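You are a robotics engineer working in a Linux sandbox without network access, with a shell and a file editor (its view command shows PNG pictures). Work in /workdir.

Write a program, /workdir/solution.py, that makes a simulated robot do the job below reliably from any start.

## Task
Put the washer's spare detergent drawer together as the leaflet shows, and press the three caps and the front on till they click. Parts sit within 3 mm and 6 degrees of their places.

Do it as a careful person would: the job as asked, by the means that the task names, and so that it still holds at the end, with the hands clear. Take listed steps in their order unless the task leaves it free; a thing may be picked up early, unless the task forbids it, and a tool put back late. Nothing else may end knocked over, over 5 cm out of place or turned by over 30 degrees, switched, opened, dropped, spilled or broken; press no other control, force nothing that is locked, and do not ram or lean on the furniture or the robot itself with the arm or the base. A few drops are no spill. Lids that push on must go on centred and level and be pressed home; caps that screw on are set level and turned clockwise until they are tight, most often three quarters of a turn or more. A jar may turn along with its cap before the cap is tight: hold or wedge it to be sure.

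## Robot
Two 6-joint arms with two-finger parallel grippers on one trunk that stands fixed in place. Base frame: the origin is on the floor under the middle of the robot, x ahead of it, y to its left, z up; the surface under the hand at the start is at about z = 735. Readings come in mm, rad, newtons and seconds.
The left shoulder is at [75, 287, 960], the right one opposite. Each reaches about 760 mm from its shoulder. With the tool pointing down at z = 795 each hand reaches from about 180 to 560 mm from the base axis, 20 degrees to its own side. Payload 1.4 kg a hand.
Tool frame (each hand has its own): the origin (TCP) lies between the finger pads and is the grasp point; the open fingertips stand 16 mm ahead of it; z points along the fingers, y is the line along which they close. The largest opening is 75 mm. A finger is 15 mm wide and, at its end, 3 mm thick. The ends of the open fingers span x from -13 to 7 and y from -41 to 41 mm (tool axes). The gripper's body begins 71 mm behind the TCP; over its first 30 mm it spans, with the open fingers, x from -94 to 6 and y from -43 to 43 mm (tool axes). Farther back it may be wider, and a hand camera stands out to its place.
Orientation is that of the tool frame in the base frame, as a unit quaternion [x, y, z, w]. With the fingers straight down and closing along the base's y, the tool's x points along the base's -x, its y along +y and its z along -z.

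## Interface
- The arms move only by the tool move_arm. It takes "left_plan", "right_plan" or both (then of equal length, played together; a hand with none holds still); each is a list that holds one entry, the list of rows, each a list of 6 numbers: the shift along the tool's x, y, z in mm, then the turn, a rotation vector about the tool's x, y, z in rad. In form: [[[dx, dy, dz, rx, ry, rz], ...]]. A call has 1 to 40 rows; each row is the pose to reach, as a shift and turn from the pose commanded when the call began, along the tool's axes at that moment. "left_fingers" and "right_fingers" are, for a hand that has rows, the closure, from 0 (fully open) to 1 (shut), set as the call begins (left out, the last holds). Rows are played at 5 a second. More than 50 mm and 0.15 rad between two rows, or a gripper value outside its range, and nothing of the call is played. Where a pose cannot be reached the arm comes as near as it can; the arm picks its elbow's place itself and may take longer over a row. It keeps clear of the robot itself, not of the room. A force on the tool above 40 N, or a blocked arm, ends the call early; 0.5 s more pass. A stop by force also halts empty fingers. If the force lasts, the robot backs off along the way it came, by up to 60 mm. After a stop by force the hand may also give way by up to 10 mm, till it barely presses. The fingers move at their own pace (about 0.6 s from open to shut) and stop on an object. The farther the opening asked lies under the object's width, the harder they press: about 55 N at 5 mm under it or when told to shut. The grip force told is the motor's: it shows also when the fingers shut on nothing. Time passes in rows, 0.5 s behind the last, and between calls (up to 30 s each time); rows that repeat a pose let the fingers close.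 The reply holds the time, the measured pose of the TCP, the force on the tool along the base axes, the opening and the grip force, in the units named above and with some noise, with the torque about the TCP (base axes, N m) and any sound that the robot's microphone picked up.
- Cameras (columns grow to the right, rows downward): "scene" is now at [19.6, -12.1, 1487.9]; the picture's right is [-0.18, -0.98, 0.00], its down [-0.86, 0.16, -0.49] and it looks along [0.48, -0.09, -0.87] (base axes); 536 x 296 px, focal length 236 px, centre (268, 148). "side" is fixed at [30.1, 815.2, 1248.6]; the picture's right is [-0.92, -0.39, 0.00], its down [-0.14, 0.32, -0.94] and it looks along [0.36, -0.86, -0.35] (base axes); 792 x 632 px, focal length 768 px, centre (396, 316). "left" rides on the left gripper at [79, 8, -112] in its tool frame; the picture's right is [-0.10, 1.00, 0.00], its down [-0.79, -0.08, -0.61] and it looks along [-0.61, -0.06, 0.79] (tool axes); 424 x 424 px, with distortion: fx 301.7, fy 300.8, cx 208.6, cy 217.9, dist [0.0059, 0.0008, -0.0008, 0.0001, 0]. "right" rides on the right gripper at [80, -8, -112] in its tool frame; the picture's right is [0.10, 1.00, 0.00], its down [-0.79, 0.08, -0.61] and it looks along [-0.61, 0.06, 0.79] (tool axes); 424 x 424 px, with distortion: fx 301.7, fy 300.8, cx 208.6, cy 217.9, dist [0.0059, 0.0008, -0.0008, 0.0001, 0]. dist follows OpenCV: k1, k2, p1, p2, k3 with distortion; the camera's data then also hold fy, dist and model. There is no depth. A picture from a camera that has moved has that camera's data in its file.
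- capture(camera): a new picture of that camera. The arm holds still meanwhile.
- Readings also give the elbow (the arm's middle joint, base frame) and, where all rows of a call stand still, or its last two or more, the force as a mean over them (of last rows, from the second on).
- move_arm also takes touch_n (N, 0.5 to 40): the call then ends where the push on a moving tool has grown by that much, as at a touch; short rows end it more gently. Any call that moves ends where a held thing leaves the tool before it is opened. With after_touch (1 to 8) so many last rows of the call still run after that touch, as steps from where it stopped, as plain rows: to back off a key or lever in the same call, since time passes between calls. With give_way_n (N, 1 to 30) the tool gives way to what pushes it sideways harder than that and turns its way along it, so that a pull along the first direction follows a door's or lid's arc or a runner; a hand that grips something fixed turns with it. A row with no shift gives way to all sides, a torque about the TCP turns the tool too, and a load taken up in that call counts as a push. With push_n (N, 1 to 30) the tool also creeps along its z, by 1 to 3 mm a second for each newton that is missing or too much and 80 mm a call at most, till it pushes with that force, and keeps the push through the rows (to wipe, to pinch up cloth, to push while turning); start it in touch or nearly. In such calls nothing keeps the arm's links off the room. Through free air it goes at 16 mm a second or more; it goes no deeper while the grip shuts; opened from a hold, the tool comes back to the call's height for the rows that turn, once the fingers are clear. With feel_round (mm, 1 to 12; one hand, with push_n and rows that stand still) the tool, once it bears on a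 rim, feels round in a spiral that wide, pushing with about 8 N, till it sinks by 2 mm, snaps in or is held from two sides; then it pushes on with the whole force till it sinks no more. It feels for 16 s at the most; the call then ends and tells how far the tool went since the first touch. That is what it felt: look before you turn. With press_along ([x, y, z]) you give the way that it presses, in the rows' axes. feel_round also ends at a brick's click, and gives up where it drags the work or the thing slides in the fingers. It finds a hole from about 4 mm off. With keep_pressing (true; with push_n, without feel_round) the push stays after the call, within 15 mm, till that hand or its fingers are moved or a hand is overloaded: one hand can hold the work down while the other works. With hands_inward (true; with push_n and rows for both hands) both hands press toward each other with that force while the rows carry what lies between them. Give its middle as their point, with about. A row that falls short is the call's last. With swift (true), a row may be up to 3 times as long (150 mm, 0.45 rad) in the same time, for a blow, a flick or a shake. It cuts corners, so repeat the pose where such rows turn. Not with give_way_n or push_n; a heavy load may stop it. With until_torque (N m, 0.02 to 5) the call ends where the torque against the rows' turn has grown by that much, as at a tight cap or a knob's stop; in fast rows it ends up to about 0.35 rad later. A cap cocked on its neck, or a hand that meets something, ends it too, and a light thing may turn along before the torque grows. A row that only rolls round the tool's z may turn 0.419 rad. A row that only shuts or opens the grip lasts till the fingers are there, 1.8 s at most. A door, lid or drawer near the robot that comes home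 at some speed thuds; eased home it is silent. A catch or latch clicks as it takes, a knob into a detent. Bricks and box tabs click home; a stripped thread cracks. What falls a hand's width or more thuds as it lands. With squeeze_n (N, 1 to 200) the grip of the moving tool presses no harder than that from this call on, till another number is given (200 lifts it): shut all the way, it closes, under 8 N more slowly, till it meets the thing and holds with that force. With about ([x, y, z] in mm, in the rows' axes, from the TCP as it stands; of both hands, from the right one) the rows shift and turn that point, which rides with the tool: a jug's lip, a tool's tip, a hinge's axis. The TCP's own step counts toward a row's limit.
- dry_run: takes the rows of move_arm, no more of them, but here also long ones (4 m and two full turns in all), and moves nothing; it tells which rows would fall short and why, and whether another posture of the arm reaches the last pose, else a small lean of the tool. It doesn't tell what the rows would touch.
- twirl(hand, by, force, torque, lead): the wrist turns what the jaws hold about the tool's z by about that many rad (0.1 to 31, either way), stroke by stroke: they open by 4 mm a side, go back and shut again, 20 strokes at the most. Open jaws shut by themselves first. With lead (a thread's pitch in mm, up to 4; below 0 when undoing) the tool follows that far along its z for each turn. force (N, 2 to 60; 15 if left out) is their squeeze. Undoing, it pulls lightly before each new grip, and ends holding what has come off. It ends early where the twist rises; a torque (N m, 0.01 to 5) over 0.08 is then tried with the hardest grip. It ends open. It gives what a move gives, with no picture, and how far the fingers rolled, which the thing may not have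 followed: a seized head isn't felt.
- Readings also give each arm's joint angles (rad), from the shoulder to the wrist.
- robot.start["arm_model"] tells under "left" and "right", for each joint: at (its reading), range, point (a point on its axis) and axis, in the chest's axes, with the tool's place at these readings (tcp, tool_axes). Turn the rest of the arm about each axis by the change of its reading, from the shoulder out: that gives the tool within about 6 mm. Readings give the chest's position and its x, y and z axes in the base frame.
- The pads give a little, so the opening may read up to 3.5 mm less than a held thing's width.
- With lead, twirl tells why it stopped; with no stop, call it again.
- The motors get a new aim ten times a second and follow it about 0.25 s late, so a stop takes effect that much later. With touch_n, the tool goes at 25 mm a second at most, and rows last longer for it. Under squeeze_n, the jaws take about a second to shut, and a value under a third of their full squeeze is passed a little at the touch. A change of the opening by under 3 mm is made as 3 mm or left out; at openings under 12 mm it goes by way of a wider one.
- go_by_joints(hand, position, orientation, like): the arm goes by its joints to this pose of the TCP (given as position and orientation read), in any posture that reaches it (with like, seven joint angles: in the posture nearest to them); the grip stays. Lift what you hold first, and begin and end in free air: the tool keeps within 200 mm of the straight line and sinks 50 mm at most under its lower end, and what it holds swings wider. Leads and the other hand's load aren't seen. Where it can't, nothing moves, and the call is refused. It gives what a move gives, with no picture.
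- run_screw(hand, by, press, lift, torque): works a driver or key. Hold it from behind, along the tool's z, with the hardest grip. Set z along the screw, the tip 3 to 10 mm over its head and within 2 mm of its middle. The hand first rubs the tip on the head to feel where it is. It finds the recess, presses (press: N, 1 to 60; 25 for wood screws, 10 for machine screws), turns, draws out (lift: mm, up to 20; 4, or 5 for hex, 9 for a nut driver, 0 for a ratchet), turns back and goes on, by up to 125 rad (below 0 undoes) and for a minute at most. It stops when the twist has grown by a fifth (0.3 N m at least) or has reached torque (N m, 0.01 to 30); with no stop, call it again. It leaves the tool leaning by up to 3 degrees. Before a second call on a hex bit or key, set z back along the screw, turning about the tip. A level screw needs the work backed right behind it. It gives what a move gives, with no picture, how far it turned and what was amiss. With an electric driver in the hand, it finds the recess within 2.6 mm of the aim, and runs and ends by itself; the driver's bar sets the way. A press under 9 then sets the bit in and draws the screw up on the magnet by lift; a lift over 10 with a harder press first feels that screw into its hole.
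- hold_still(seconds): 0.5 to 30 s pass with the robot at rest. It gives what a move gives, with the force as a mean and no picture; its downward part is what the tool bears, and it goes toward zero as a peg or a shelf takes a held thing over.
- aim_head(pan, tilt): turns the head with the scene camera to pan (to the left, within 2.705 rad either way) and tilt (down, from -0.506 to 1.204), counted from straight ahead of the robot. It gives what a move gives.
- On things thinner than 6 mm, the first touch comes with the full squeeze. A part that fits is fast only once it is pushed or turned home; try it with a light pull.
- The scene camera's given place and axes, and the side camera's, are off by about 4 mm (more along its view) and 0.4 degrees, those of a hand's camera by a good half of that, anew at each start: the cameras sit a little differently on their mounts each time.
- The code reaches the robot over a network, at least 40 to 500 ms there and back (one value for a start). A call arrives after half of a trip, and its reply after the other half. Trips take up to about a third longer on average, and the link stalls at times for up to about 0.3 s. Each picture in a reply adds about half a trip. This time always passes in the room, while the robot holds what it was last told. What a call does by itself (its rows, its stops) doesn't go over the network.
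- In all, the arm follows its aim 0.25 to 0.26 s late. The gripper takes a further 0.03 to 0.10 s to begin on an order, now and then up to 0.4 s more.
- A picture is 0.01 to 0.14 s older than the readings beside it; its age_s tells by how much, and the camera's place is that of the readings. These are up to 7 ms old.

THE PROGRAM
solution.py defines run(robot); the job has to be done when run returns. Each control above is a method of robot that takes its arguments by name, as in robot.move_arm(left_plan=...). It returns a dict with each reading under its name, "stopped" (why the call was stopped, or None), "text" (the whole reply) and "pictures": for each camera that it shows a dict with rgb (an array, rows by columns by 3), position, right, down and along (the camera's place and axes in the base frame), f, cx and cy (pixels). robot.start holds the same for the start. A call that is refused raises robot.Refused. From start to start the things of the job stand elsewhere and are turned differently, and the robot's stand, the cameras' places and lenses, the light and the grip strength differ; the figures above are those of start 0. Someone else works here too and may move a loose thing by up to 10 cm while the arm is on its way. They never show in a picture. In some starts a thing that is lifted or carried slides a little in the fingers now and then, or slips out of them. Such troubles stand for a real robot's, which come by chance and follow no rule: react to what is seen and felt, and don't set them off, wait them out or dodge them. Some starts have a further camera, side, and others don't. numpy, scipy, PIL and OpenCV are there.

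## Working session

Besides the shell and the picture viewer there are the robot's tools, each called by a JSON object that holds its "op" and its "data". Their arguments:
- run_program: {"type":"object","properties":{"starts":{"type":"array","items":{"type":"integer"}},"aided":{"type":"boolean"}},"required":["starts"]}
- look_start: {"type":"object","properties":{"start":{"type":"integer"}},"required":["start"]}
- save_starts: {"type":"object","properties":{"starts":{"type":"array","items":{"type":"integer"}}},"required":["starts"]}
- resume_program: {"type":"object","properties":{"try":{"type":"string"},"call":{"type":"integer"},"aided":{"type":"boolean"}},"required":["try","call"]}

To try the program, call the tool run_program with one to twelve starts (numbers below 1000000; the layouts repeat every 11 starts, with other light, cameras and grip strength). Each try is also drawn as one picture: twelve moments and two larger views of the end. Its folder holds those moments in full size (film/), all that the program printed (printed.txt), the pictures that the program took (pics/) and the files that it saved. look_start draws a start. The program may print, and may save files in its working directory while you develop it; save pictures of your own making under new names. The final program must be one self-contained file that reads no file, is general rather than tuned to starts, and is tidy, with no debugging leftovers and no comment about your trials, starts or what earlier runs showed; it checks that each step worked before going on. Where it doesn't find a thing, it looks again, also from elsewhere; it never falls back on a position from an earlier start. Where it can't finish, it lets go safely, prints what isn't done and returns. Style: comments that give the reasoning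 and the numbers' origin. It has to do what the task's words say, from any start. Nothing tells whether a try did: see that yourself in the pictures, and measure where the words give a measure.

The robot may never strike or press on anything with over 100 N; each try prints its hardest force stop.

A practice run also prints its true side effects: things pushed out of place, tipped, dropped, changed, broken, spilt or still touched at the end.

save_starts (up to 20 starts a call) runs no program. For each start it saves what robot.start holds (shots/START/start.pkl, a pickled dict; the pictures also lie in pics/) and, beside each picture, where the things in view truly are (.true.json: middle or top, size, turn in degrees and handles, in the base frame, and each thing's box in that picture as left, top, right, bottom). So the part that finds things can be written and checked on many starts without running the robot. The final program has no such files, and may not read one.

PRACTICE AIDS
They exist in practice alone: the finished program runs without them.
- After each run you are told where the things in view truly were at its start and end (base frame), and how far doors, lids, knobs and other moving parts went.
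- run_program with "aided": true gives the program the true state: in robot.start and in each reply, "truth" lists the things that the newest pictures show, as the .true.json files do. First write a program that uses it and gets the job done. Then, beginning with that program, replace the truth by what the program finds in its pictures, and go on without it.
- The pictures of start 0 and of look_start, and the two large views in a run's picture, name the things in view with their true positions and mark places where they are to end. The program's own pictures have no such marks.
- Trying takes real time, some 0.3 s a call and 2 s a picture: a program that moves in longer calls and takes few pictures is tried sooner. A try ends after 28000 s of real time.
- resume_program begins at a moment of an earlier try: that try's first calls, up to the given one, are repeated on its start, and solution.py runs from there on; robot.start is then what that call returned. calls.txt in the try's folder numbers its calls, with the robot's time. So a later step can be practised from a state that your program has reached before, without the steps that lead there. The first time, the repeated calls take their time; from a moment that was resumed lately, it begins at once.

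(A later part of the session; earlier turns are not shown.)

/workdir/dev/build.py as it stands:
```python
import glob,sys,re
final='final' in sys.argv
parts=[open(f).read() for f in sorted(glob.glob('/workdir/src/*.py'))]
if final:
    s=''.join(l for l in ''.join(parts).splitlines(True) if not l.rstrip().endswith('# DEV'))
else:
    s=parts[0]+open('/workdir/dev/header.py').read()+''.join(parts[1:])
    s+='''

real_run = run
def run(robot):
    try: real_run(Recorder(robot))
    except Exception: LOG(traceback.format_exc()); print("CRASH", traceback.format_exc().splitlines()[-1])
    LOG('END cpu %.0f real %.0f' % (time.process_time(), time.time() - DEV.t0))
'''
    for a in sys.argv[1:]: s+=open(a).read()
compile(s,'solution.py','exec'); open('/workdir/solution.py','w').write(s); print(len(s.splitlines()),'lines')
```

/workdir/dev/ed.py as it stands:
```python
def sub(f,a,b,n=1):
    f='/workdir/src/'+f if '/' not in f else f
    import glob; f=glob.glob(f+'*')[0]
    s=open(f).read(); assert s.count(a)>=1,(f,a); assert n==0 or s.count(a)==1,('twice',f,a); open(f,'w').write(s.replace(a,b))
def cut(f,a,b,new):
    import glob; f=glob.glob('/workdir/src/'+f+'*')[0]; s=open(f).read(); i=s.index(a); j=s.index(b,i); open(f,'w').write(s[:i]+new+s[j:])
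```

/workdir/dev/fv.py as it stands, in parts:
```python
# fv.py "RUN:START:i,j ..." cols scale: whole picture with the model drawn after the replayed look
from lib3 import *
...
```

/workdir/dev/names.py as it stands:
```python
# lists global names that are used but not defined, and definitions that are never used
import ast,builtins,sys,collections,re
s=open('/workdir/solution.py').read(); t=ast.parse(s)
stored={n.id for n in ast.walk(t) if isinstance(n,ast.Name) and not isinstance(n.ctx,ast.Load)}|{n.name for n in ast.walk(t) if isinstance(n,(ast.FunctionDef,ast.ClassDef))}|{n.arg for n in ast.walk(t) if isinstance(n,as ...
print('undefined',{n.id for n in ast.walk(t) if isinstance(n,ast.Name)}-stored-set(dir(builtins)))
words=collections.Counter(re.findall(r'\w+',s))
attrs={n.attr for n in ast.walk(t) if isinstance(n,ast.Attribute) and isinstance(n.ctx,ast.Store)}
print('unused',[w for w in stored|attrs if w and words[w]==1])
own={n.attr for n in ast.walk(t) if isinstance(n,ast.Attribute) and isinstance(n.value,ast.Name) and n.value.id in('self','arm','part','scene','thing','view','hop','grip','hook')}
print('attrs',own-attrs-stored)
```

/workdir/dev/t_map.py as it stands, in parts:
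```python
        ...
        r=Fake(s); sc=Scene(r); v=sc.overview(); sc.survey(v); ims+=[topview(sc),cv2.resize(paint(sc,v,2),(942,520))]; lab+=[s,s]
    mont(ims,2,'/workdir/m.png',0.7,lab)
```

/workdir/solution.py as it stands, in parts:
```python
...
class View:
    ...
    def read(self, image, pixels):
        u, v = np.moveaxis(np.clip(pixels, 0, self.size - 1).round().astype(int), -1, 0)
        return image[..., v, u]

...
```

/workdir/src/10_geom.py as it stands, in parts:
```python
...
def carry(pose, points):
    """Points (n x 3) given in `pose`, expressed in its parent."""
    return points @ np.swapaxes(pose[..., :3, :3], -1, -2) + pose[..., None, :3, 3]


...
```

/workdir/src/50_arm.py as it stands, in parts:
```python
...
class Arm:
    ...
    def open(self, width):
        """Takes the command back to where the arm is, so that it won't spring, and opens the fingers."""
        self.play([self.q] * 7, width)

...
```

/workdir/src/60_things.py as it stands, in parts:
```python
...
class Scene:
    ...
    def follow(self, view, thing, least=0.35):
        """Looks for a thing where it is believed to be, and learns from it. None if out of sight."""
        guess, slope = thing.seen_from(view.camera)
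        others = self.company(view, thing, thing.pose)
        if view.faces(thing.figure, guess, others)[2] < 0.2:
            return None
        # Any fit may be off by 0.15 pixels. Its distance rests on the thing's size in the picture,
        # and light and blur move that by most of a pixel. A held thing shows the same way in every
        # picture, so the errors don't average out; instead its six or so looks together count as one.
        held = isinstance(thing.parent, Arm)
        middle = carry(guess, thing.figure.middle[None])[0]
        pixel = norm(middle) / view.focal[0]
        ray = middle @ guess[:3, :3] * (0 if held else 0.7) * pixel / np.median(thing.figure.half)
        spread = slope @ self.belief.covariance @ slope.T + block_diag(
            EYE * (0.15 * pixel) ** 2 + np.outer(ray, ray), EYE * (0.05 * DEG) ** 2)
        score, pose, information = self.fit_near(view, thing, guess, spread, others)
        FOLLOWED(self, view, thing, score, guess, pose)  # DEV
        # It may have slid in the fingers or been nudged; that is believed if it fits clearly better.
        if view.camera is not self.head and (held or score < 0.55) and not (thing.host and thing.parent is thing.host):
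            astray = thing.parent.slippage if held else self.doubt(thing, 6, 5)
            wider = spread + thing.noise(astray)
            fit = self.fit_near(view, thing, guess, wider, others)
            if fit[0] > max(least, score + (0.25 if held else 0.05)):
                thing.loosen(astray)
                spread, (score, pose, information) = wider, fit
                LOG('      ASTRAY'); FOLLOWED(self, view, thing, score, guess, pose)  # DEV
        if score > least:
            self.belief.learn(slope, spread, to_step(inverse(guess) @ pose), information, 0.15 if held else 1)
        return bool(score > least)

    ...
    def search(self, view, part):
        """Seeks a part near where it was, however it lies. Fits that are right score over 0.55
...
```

View /workdir/m0.png

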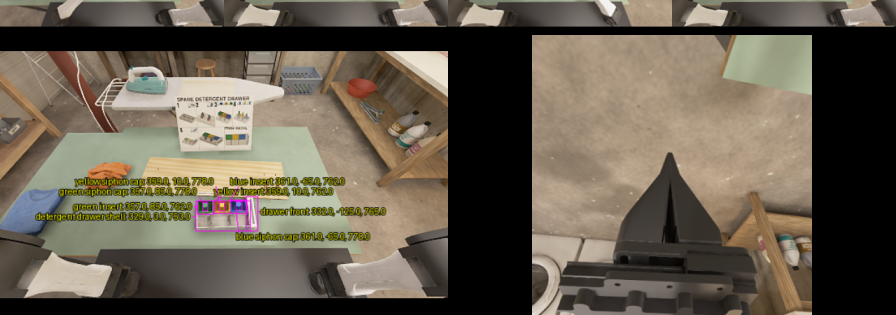

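```bash
cd /workdir && cat > dev/thr.py <<'EOF'
# thr.py RUNS KIND: threading statistics from the logs
import sys,glob,re,numpy as np
vec=lambda l: np.array(re.search(r'\[(.*?)\]',l).group(1).split(),float)
rows=[]
for run in sys.argv[1].split(','):
    for d in sorted(glob.glob('runs/%03d_*'%int(run))):
        name=None
        for l in open(d+'/log.txt'):
            w=l.split()
            if len(w)<3: continue
            if w[2]=='hop': name='front' if w[3]=='front' else w[4]
            if w[2]=='miss': corner=np.array(re.findall(r'\[(.*?)\]',l)[1].split(),float)
            if w[2]=='dipped': rows.append(dict(tag=d[6:8]+':'+d.split('start')[1]+':'+w[0],kind=name,dipped=vec(l),went=[],wig=None,ok=False,corner=corner))
            if w[2]=='hooked': rows[-1]['hooked']=vec(l)
            if w[2]=='wiggled': rows[-1]['wig']=vec(l)
            if w[2]=='went': rows[-1]['went'].append(vec(l))
            if w[2]=='rests' and rows: rows[-1]['ok']=True
for k in 'divider','insert','cap','front':
    r=[x for x in rows if x['kind']==k and 'hooked' in x and x['went']]
    print(k,len(r),'direct',sum(x['ok'] and x['wig'] is None for x in r),'by wiggle',sum(x['ok'] and x['wig'] is not None for x in r),'failed',sum(not x['ok'] for x in r))
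    if k in sys.argv[2:]:
        for x in r:
            if x['wig'] is not None or not x['ok'] or 'all' in sys.argv: print('  ',x['tag'],int(x['corner'][1]),'dip',x['dipped'][:3],'hook',x['hooked'][:3],'went',*[v[:3] for v in x['went']],'OK' if x['ok'] else '')
        print('   direct: hooked x',[float(x['hooked'][0]) for x in r if x['ok'] and x['wig'] is None])
EOF
python3 dev/thr.py 23 divider front | cut -c1-170; python3 dev/thr.py 21,22
```

```text
divider 30 direct 15 by wiggle 7 failed 8
   23:48:65 28 dip [-0.9 -2.1 -3.3] hook [-1.7  1.9 -2.8] went [-1.3  1.9 29.4] [-2.2  1.1  0.2] OK
   23:50:61 28 dip [-0.6 -2.9 -5. ] hook [-1.6  3.7 -4.6] went [-0.7  2.8 27.5] [-1.6  0.8 -1.4] OK
   23:52:65 28 dip [ 1.  -2.5 -2.6] hook [ 1.2 -0.3 -2.7] went [ 2.  -0.1 29.1] [-2.1  1.4  0.1] OK
   23:52:101 28 dip [ 0.7 -2.4 -2.8] hook [ 0.7 -2.6  4.1] went [ 0.7 -2.7 36.4] [ 0.2 -1.1 36.7] 
   23:53:98 28 dip [ 1.3 -2.3 -3.4] hook [ 2.8 -1.  -1.9] went [ 2.7 -1.2 30. ] [-0.4 -3.  30.2] 
   23:53:109 -28 dip [ 0.4  1.  -3.1] hook [-1.7 -4.1 -4. ] went [-1.2 -3.8 27.9] [ 3.5 -2.  -0.8] OK
   23:54:67 28 dip [ 0.  -0.2 -2.8] hook [ 3.3  1.8 -7. ] went [ 2.7  2.7 25.1] [ 0.4  1.1 25.9] 
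   23:54:78 -28 dip [ 0.8  0.7 -3.1] hook [ 0.  -3.1 -4.5] went [-0.6 -3.3 27.7] [ 1.8 -1.4 25.6] 
   23:54:94 28 dip [-0.4 -1.7 -3. ] hook [ 2.8  1.5 -5.5] went [ 2.   1.6 26.7] [ 0.9  0.5 26.6] 
   23:54:104 -28 dip [-0.1  0.4 -3.5] hook [-1.  -4.  -2.7] went [-0.8 -3.4 28.4] [ 0.3 -1.4 28. ] 
   23:54:117 28 dip [-0.8 -1.2 -2. ] hook [ 2.9  2.5 -4.3] went [ 3.2  1.4 27.3] [ 0.9  1.1 27.8] 
   23:54:127 -28 dip [-0.   0.7 -3.8] hook [ 0.4 -3.2 -8.3] went [-0.7 -1.7 20.4] [-0.8  4.1 16.5] 
   23:54:148 -28 dip [-0.7  2.4 -3.2] hook [ 0.4 -2.8 -8.9] went [-0.7 -1.5 19.9] [-0.6  4.3 15.4] OK
   23:54:218 -28 dip [-0.4  2.9 -2.5] hook [-0.5 -2.1 -3.9] went [-1.7 -1.3 28.9] [ 2.  -1.2  0.5] OK
   23:55:59 28 dip [ 0.3 -1.  -3.4] hook [ 2.  -0.7 -1.8] went [ 0.6 -1.  29.7] [-1.4  0.2  0.6] OK
   direct: hooked x [-1.0, -0.1, -2.7, -0.1, 1.2, -0.1, -1.6, 1.7, 0.3, -0.4, -0.4, 0.1, -2.4, 0.7, -0.9]
insert 34 direct 33 by wiggle 0 failed 1
cap 33 direct 30 by wiggle 3 failed 0
front 13 direct 10 by wiggle 1 failed 2
   23:52:541 64 dip [ 3.6  2.1 14.1] hook [ 0.4 -2.2  0.4] went [ 1.3 -0.5 13.7] [-0.9 -1.9  1. ] OK
   23:53:544 -64 dip [ 2.3 -3.1 14.2] hook [ 1.3 -6.3 -0.6] went [ 1.6 -6.9 12.1] [ 2.4 -1.5  7. ] 
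   23:54:691 -64 dip [ 1.9 -2.5 13.6] hook [ 1.4 -4.7  2.5] went [ 1.2 -4.1 16.4] [ 1.9 -0.8 11.4] 
   direct: hooked x [-0.4, -3.2, -0.9, -0.4, 1.1, 0.4, -1.6, -0.7, -3.7, -1.3]
divider 48 direct 29 by wiggle 16 failed 3
insert 66 direct 66 by wiggle 0 failed 0
cap 130 direct 57 by wiggle 9 failed 64
front 58 direct 18 by wiggle 4 failed 36
```

```bash
cd /workdir && cat > dev/vj.py <<'EOF'
# vj.py "RUN:START:i,j ..." cols [x0,y0,x1,y1] [scale]: montage of the annotated pictures a dev run saved
import sys,glob,cv2,numpy as np
box=list(map(int,sys.argv[3].split(','))) if len(sys.argv)>3 else [0,0,848,620]; k=float(sys.argv[4]) if len(sys.argv)>4 else 1; ims=[]
for spec in sys.argv[1].split():
    run,st,idx=spec.split(':'); fs={int(f[-7:-4]):f for f in glob.glob('/workdir/runs/%03d_start%s/v[0-9][0-9][0-9].jpg'%(int(run),st))}
    for i in map(int,idx.split(',')):
        i=min(fs,key=lambda j:abs(j-i)); im=cv2.imread(fs[i])
        if im.shape[:2]!=(620,848): im=cv2.resize(im,(848,620))
        im=cv2.resize(im[box[1]:box[3],box[0]:box[2]],None,fx=k,fy=k,interpolation=cv2.INTER_AREA); cv2.putText(im,'%s:%d'%(st,i),(2,22),0,0.7,(255,0,255),2); ims.append(im)
c=int(sys.argv[2]); ims+=[ims[0]*0]*(-len(ims)%c)
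cv2.imwrite('/workdir/m.png',np.vstack([np.hstack(ims[i:i+c]) for i in range(0,len(ims),c)]))
EOF
python3 dev/vj.py "23:54:56,66,77,93,126,147" 3 260,260,620,580 1.3; awk '$1>54 && $1<150' runs/023_start54/log.txt | grep "follow first" | awk '{printf "%s:%s(%s,%s) ",$1,$6,$8,$9}'
```

```text
56:0.58(3.9,3.1) 58:0.66(1.8,0.4) 61:0.62(1.1,0.8) 64:0.67(0.9,1.1) 66:0.68(0.7,1.0) 74:0.64(0.8,1.0) 77:0.66(0.6,1.1) 85:0.64(0.9,2.5) 88:0.68(1.2,0.6) 91:0.64(1.0,1.0) 93:0.66(1.0,1.1) 101:0.65(0.9,0.7) 103:0.67(0.6,0.9) 111:0.67(1.4,1.5) 114:0.70(1.2,1.2) 116:0.68(1.1,1.2) 124:0.70(0.8,0.8) 126:0.72(0.5,0.8) 136:0.64(1.1,0.3) 141:0.68(0.5,0.4) 144:0.64(0.6,0.6) 147:0.72(0.5,0.6) 
```

View /workdir/m.png

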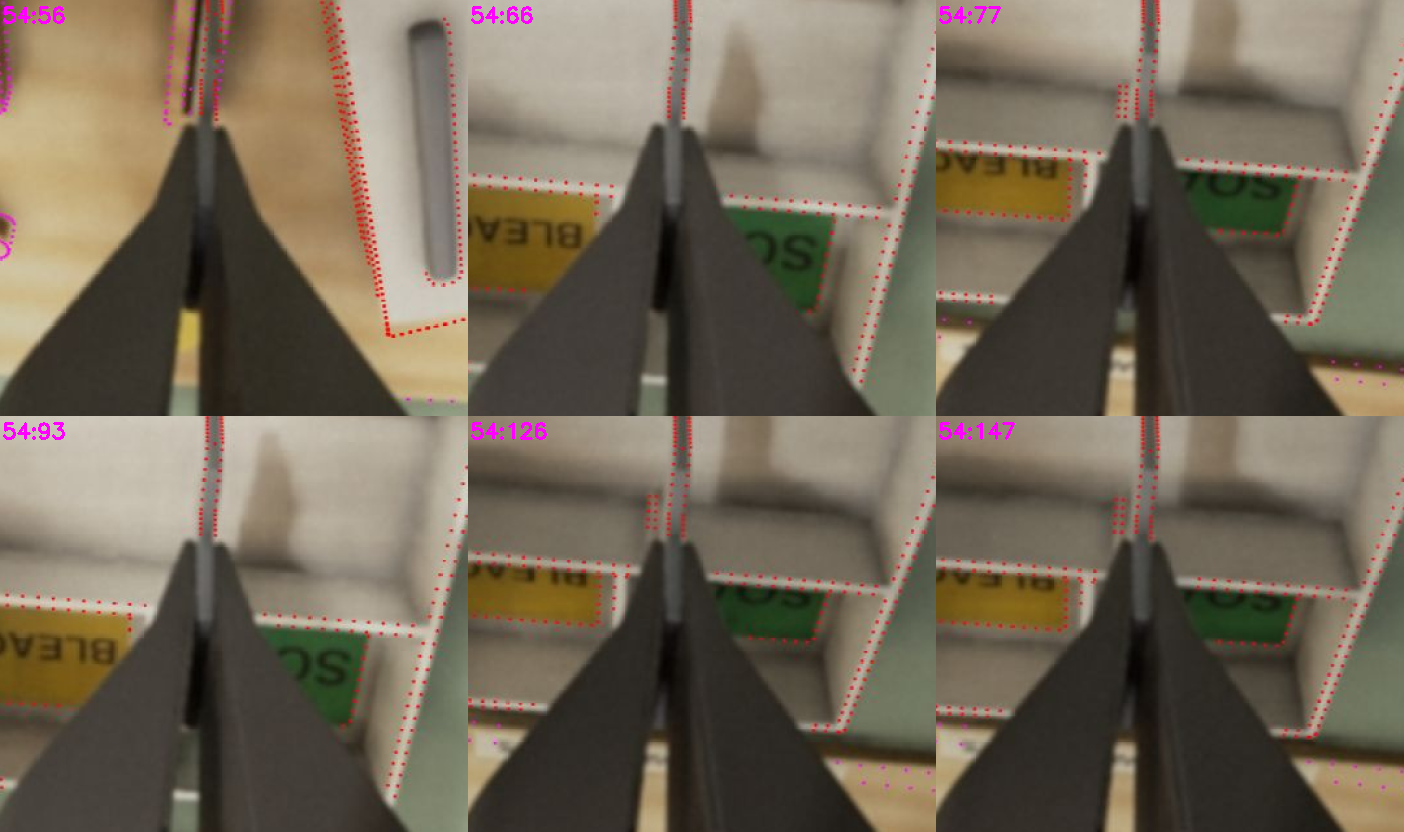

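```bash
cd /workdir && cat > /tmp/ed3.py <<'EOF'
import sys; sys.path.insert(0,'dev')
from ed import *
cut('60',"        # Any fit may be off by 0.15 pixels.","        middle = carry(guess, thing.figure.middle[None])[0]",'''        # A held thing shows the same way in every picture, so the errors don't average out, and its
        # six or so looks together count as one. Only a divider, edge-on, shows too little to spare any.
        held = isinstance(thing.parent, Arm)
        repeated = held and thing not in self.dividers
        # Any fit may be off by 0.15 pixels. Its distance rests on the thing's size in the picture,
        # and from view to view light and blur move that by most of a pixel.
''')
sub('60',"(0 if held else 0.7) * pixel","(0 if repeated else 0.7) * pixel")
sub('60',"(0.25 if held else 0.05)","(0.25 if repeated else 0.05)")
sub('60',"0.15 if held else 1)","0.15 if repeated else 1)")
EOF
python3 /tmp/ed3.py; cat dev/e2.py dev/e3.py; grep -n "SNAP" -A14 dev/header.py | head -40
```

```text
# experiment: lets parts go at random moments
import random
P_DROP = 0.6
class Dropper(Recorder):
    job = None; at = {}; seen = set()
    def __getattr__(s, name):
        call = Recorder.__getattr__(s, name)
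        if name != 'move_arm': return call
        def move(**args):
            side = 'left' if 'left_plan' in args else 'right'
            arm = s.job.arms[side == 'right']; part = arm.held
            if part is None: return call(**args)
            if part.name not in s.seen:
                s.seen.add(part.name)
                if random.random() < (0.3 if part.name == 'shell' else P_DROP): s.at[part.name] = DEV.clock + random.uniform(0.8, 15)
            rows = args[side + '_plan'][0]; when = s.at.get(part.name, 1e9)
            if DEV.clock + len(rows) / 5 + 0.5 < when: return call(**args)
            del s.at[part.name]
            k = int(np.clip((when - DEV.clock) * 5, 1, len(rows)))
            call(**{side + '_plan': [rows[:k]]})
            call(**{side + '_plan': [[[0] * 6] * 4], side + '_fingers': max(0, 1 - (arm.width + 8) / 75)})
            r = dict(call(**{side + '_plan': [[[0] * 6] * 6], side + '_fingers': 1}))
            LOG('DROPPED', part.name, r[side + '_position'], 'width', r[side + '_width'])
            r['stopped'] = 'forced drop'
            return r
        return move
def assemble(self):
    scene = self.scene
    self.begin()
    tries = dict.fromkeys(scene.parts, 0)
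    for step in [scene.shell], scene.dividers, scene.inserts, scene.caps, [scene.front]:
        while left := [part for part in step if not part.done and tries[part] < 4 and (part.host is None or part.host.done)]:
            bear(self.advance, left, tries)
Job.assemble = assemble
def run(robot):
    try:
        r = Dropper(robot); r.job = Job(r); r.job.work()
    except Exception: LOG(traceback.format_exc()); print("CRASH", traceback.format_exc().splitlines()[-1])
    LOG('END cpu %.0f real %.0f' % (time.process_time(), time.time() - DEV.t0))


# experiment: lays each divider flat, then installs it
def assemble(self):
    scene = self.scene
    self.begin()
    tries = dict.fromkeys(scene.parts, 0)
    while not scene.shell.done and tries[scene.shell] < 4: bear(self.advance, [scene.shell], tries)
    for d in scene.dividers:
        LOG('LAY', d.name)
        bear(self.set_aside, d)
        while not d.done and tries[d] < 3: bear(self.advance, [d], tries)
Job.assemble = assemble
27:def SNAP(sc, arm, things, seek=False):
28-    if not DEV.save: return
29-    M = sc.belief.members; nodes = M + [sc.head.parent]
30-    ix = lambda n: None if n is None else [m is n for m in M].index(True)
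31-    st = []
32-    for m in M:
33-        d = {k: v for k, v in vars(m).items() if k in ('local', 'known', 'sharp', 'done', 'snaps', 'error', 'heading', 'trim', 'grip', 'failures', 'gains')}
34-        if isinstance(m, Arm): d['reply'] = {k: v for k, v in m.reply.items() if k not in ('pictures', 'truth', 'text')}; d['held'] = ix(m.held)
35-        else: d['parent'] = ix(m.parent)
36-        st.append(d)
37-    with open('snap.pkl', 'ab') as f: pickle.dump((DEV.calls, arm.side, [ix(t) for t in things], st, sc.belief.covariance, sc.top.astype(np.float16), sc.room.astype(np.float16), sc.site, seek), f)
38-class Recorder:
39-    def __init__(s, robot):
40-        s.robot, s.Refused, s.start = robot, robot.Refused, robot.start
41-        s.f = open('rec.pkl', 'wb'); s.dump('start', {}, robot.start)
```

```bash
cd /workdir && python3 dev/build.py dev/e3.py && python3 dev/names.py && python3 -c "import ast;ast.parse(open('solution.py').read())"
```

```text
2370 lines
undefined set()
unused ['P', '__getattr__', 'nodes', 'os']
attrs {'snug'}
```

{"op": "run_program", "data": {"starts": [11,13,15,17,19,21]}}

```text
start 11: the program ran to its end; ended at 460 s after 195 calls; force stops 0; side effects: none; picture: runs/024_start11/film.png
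truly, at the start (base frame, mm): detergent drawer shell middle [445.0, -33.0, 762.0], turned -81.0 degrees; divider middle [454.0, -320.0, 772.0], turned -81.0 degrees; divider middle [463.0, -380.0, 772.0], turned -81.0 degrees; green insert middle [433.0, 139.0, 767.0], turned -148.0 degrees; yellow insert middle [373.0, 229.0, 767.0], turned -90.0 degrees; blue insert middle [556.0, 261.0, 766.0], turned 158.0 degrees; green siphon cap middle [533.0, -504.0, 745.0], turned -20.0 degrees; yellow siphon cap middle [542.0, -306.0, 765.0], turned -81.0 degrees; blue siphon cap middle [459.0, 267.0, 765.0], turned -81.0 degrees; drawer front middle [511.0, -208.0, 761.0], turned -79.0 degrees; washer drawer parts board middle [476.0, -39.0, 745.0], turned -81.0 degrees
truly, at the end (base frame, mm): detergent drawer shell middle [283.0, -62.0, 753.0], turned 100.0 degrees; divider middle [321.0, -111.0, 767.0], turned -80.0 degrees; divider middle [307.0, -27.0, 767.0], turned -80.0 degrees; green insert middle [433.0, 139.0, 767.0], turned -148.0 degrees; yellow insert middle [373.0, 229.0, 767.0], turned -90.0 degrees; blue insert middle [557.0, 261.0, 766.0], turned 159.0 degrees; green siphon cap middle [533.0, -504.0, 745.0], turned -20.0 degrees; yellow siphon cap middle [543.0, -306.0, 765.0], turned -81.0 degrees; blue siphon cap middle [459.0, 267.0, 765.0], turned -81.0 degrees; drawer front middle [512.0, -207.0, 761.0], turned 31.0 degrees; small folded t-shirt middle [308.0, 777.0, 766.0], turned -89.0 degrees; small folded t-shirt middle [307.0, 780.0, 745.0], turned -91.0 degrees
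Not done: green insert, yellow insert, blue insert, front, green cap, yellow cap, blue cap

start 13: the program ran to its end; ended at 635 s after 243 calls; force stops 0; side effects: none; picture: runs/024_start13/film.png
truly, at the start (base frame, mm): detergent drawer shell middle [442.0, 236.0, 762.0], turned -12.0 degrees; divider middle [477.0, -36.0, 772.0], turned -90.0 degrees; divider middle [477.0, -96.0, 772.0], turned -90.0 degrees; green insert middle [485.0, 441.0, 767.0], turned 19.0 degrees; yellow insert middle [433.0, 593.0, 767.0], turned -122.0 degrees; blue insert middle [667.0, 374.0, 765.0], turned -19.0 degrees; green siphon cap middle [552.0, -201.0, 745.0], turned -65.0 degrees; yellow siphon cap middle [567.0, -35.0, 765.0], turned -90.0 degrees; blue siphon cap middle [568.0, 545.0, 765.0], turned -90.0 degrees; drawer front middle [514.0, 39.0, 761.0], turned -128.0 degrees; washer drawer parts board middle [540.0, 240.0, 745.0], turned -90.0 degrees
truly, at the end (base frame, mm): detergent drawer shell middle [309.0, -2.0, 753.0], turned 85.0 degrees; divider middle [334.0, -59.0, 767.0], turned 85.0 degrees; divider middle [341.0, 25.0, 767.0], turned 85.0 degrees; green insert middle [485.0, 441.0, 767.0], turned 19.0 degrees; yellow insert middle [433.0, 594.0, 767.0], turned -122.0 degrees; blue insert middle [667.0, 374.0, 765.0], turned -18.0 degrees; green siphon cap middle [552.0, -201.0, 745.0], turned -65.0 degrees; yellow siphon cap middle [567.0, -35.0, 765.0], turned -90.0 degrees; blue siphon cap middle [568.0, 545.0, 765.0], turned -90.0 degrees; drawer front middle [514.0, 40.0, 761.0], turned -105.0 degrees
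Not done: green insert, yellow insert, blue insert, front, green cap, yellow cap, blue cap

start 15: the program ran to its end; ended at 559 s after 212 calls; force stops 0; side effects: none; picture: runs/024_start15/film.png
truly, at the start (base frame, mm): detergent drawer shell middle [456.0, -11.0, 762.0], turned -91.0 degrees; divider middle [415.0, -295.0, 772.0], turned -91.0 degrees; divider middle [414.0, -355.0, 772.0], turned -91.0 degrees; green insert middle [381.0, 210.0, 767.0], turned -14.0 degrees; yellow insert middle [454.0, 390.0, 763.0], turned -106.0 degrees; blue insert middle [600.0, -93.0, 767.0], turned 73.0 degrees; green siphon cap middle [486.0, -369.0, 755.0], turned 89.0 degrees; yellow siphon cap middle [505.0, -297.0, 765.0], turned -91.0 degrees; blue siphon cap middle [523.0, 283.0, 765.0], turned -91.0 degrees; drawer front middle [452.0, -221.0, 770.0], turned -91.0 degrees; small orange t-shirt middle [501.0, 568.0, 766.0], its own corners (two of the hem, then the upper outer ends) [[469.0, 557.0, 744.0], [495.0, 550.0, 736.0], [559.0, 482.0, 736.0], [474.0, 668.0, 737.0]], the middle of its top edge [545.0, 585.0, 737.0], 21% lying open; small folded t-shirt middle [308.0, 827.0, 766.0], turned -89.0 degrees
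truly, at the end (base frame, mm): detergent drawer shell middle [276.0, -21.0, 753.0], turned 95.0 degrees; divider middle [311.0, -73.0, 767.0], turned 95.0 degrees; divider middle [303.0, 11.0, 767.0], turned 95.0 degrees; green insert middle [381.0, 210.0, 767.0], turned -14.0 degrees; yellow insert middle [454.0, 390.0, 763.0], turned -106.0 degrees; blue insert middle [600.0, -93.0, 767.0], turned 73.0 degrees; green siphon cap middle [484.0, -369.0, 755.0], turned 159.0 degrees; yellow siphon cap middle [505.0, -297.0, 765.0], turned -91.0 degrees; blue siphon cap middle [523.0, 283.0, 765.0], turned -91.0 degrees; drawer front middle [452.0, -221.0, 770.0], turned -91.0 degrees; small folded t-shirt middle [308.0, 827.0, 766.0], turned -89.0 degrees; small folded t-shirt middle [307.0, 830.0, 745.0], turned -91.0 degrees
the right arm halted: stopped in row 39 (right hand): the held thing left the tool; the commanded pose is now the measured one
Not done: green insert, yellow insert, blue insert, front, green cap, yellow cap, blue cap

start 17: the program ran to its end; ended at 598 s after 248 calls; force stops 0; side effects: none; picture: runs/024_start17/film.png
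truly, at the start (base frame, mm): detergent drawer shell middle [548.0, 6.0, 762.0], turned 79.0 degrees; divider middle [445.0, -269.0, 772.0], turned -88.0 degrees; divider middle [446.0, -329.0, 772.0], turned -88.0 degrees; green insert middle [627.0, 241.0, 765.0], turned -9.0 degrees; yellow insert middle [542.0, 359.0, 767.0], turned -56.0 degrees; blue insert middle [260.0, 265.0, 758.0], turned 69.0 degrees; green siphon cap middle [536.0, -326.0, 765.0], turned -88.0 degrees; yellow siphon cap middle [518.0, -235.0, 755.0], turned 24.0 degrees; blue siphon cap middle [512.0, 234.0, 755.0], turned -71.0 degrees; drawer front middle [478.0, -193.0, 770.0], turned -88.0 degrees; washer drawer parts board middle [503.0, 8.0, 745.0], turned -88.0 degrees
truly, at the end (base frame, mm): detergent drawer shell middle [275.0, -4.0, 753.0], turned 84.0 degrees; divider middle [300.0, -62.0, 767.0], turned -95.0 degrees; divider middle [309.0, 23.0, 767.0], turned -96.0 degrees; green insert middle [627.0, 241.0, 765.0], turned -9.0 degrees; yellow insert middle [543.0, 359.0, 767.0], turned -56.0 degrees; blue insert middle [260.0, 265.0, 758.0], turned 69.0 degrees; green siphon cap middle [536.0, -326.0, 765.0], turned -89.0 degrees; yellow siphon cap middle [519.0, -237.0, 755.0], turned -46.0 degrees; blue siphon cap middle [514.0, 235.0, 755.0], turned -1.0 degrees; drawer front middle [478.0, -193.0, 770.0], turned -89.0 degrees; small folded t-shirt middle [308.0, 827.0, 766.0], turned -89.0 degrees; small folded t-shirt middle [307.0, 830.0, 745.0], turned -91.0 degrees
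the right arm halted: stopped in row 9 (right hand): the held thing left the tool; the commanded pose is now the measured one
the right arm halted: stopped in row 7 (right hand): the held thing left the tool; the commanded pose is now the measured one
Not done: green insert, yellow insert, blue insert, front, green cap, yellow cap, blue cap

start 19: the program ran to its end; ended at 509 s after 213 calls; force stops 0; side effects: none; picture: runs/024_start19/film.png
truly, at the start (base frame, mm): detergent drawer shell middle [588.0, 43.0, 762.0], turned 74.0 degrees; divider middle [487.0, -229.0, 772.0], turned -92.0 degrees; divider middle [485.0, -289.0, 772.0], turned -92.0 degrees; green insert middle [370.0, 200.0, 758.0], turned -175.0 degrees; yellow insert middle [324.0, 374.0, 758.0], turned -162.0 degrees; blue insert middle [521.0, 442.0, 764.0], turned -82.0 degrees; green siphon cap middle [573.0, -359.0, 745.0], turned -168.0 degrees; yellow siphon cap middle [577.0, -231.0, 765.0], turned -92.0 degrees; blue siphon cap middle [596.0, 293.0, 755.0], turned 90.0 degrees; drawer front middle [524.0, -155.0, 770.0], turned -92.0 degrees; washer drawer parts board middle [560.0, 44.0, 745.0], turned -92.0 degrees
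truly, at the end (base frame, mm): detergent drawer shell middle [299.0, -6.0, 753.0], turned 79.0 degrees; divider middle [318.0, -66.0, 767.0], turned -101.0 degrees; divider middle [334.0, 17.0, 767.0], turned 79.0 degrees; green insert middle [370.0, 200.0, 758.0], turned -175.0 degrees; yellow insert middle [324.0, 374.0, 758.0], turned -162.0 degrees; blue insert middle [521.0, 442.0, 764.0], turned -83.0 degrees; green siphon cap middle [573.0, -359.0, 745.0], turned -168.0 degrees; yellow siphon cap middle [577.0, -231.0, 765.0], turned -92.0 degrees; blue siphon cap middle [594.0, 293.0, 755.0], turned 161.0 degrees; drawer front middle [524.0, -154.0, 770.0], turned -92.0 degrees
Not done: green insert, yellow insert, blue insert, front, green cap, yellow cap, blue cap

start 21: the program ran to its end; ended at 495 s after 200 calls; force stops 0; side effects: none; picture: runs/024_start21/film.png
truly, at the start (base frame, mm): detergent drawer shell middle [588.0, 40.0, 762.0], turned 3.0 degrees; divider middle [470.0, -214.0, 772.0], turned -93.0 degrees; divider middle [466.0, -274.0, 772.0], turned -93.0 degrees; green insert middle [511.0, 259.0, 767.0], turned 2.0 degrees; yellow insert middle [552.0, 431.0, 767.0], turned 178.0 degrees; blue insert middle [668.0, 239.0, 767.0], turned -76.0 degrees; green siphon cap middle [545.0, -304.0, 755.0], turned 88.0 degrees; yellow siphon cap middle [559.0, -219.0, 765.0], turned -93.0 degrees; blue siphon cap middle [590.0, 271.0, 755.0], turned -29.0 degrees; drawer front middle [498.0, -141.0, 761.0], turned -68.0 degrees; small orange t-shirt middle [551.0, 618.0, 766.0], its own corners (two of the hem, then the upper outer ends) [[519.0, 607.0, 744.0], [545.0, 600.0, 736.0], [609.0, 532.0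, 736.0], [524.0, 718.0, 737.0]], the middle of its top edge [595.0, 635.0, 737.0], 21% lying open
truly, at the end (base frame, mm): detergent drawer shell middle [311.0, 4.0, 753.0], turned -89.0 degrees; divider middle [281.0, 58.0, 767.0], turned -90.0 degrees; divider middle [282.0, -27.0, 767.0], turned 91.0 degrees; green insert middle [511.0, 259.0, 767.0], turned 2.0 degrees; yellow insert middle [552.0, 431.0, 767.0], turned 178.0 degrees; blue insert middle [668.0, 239.0, 767.0], turned -76.0 degrees; green siphon cap middle [547.0, -304.0, 755.0], turned 17.0 degrees; yellow siphon cap middle [559.0, -219.0, 765.0], turned -93.0 degrees; blue siphon cap middle [592.0, 274.0, 755.0], turned 42.0 degrees; drawer front middle [498.0, -141.0, 761.0], turned -73.0 degrees
Not done: green insert, yellow insert, blue insert, front, green cap, yellow cap, blue cap
```

```bash
cd /workdir && python3 dev/thr.py 24 divider | cut -c1-150 | head -12; sed -i 's/tries\[part\] < 4 and/tries[part] < 6 and/' dev/e2.py; python3 dev/build.py dev/e2.py && python3 dev/names.py | head -1
```

```text
divider 13 direct 11 by wiggle 1 failed 1
   24:13:102 28 dip [-0.2 -1.  -2. ] hook [-1.   4.  -3.9] went [-1.  3. 28.] [-1.6 -0.9 -1.1] OK
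   24:19:110 28 dip [-0.9 -0.5 -2.9] hook [-0.7  3.9 -1.6] went [-1.   2.8 30.8] [ 1.2 -1.4 31.1] 
   direct: hooked x [-0.5, -0.8, 3.7, -1.9, -0.1, -1.8, -2.7, -2.0, 0.6, 0.2, 0.1]
insert 0 direct 0 by wiggle 0 failed 0
cap 0 direct 0 by wiggle 0 failed 0
front 0 direct 0 by wiggle 0 failed 0
2398 lines
undefined set()
```

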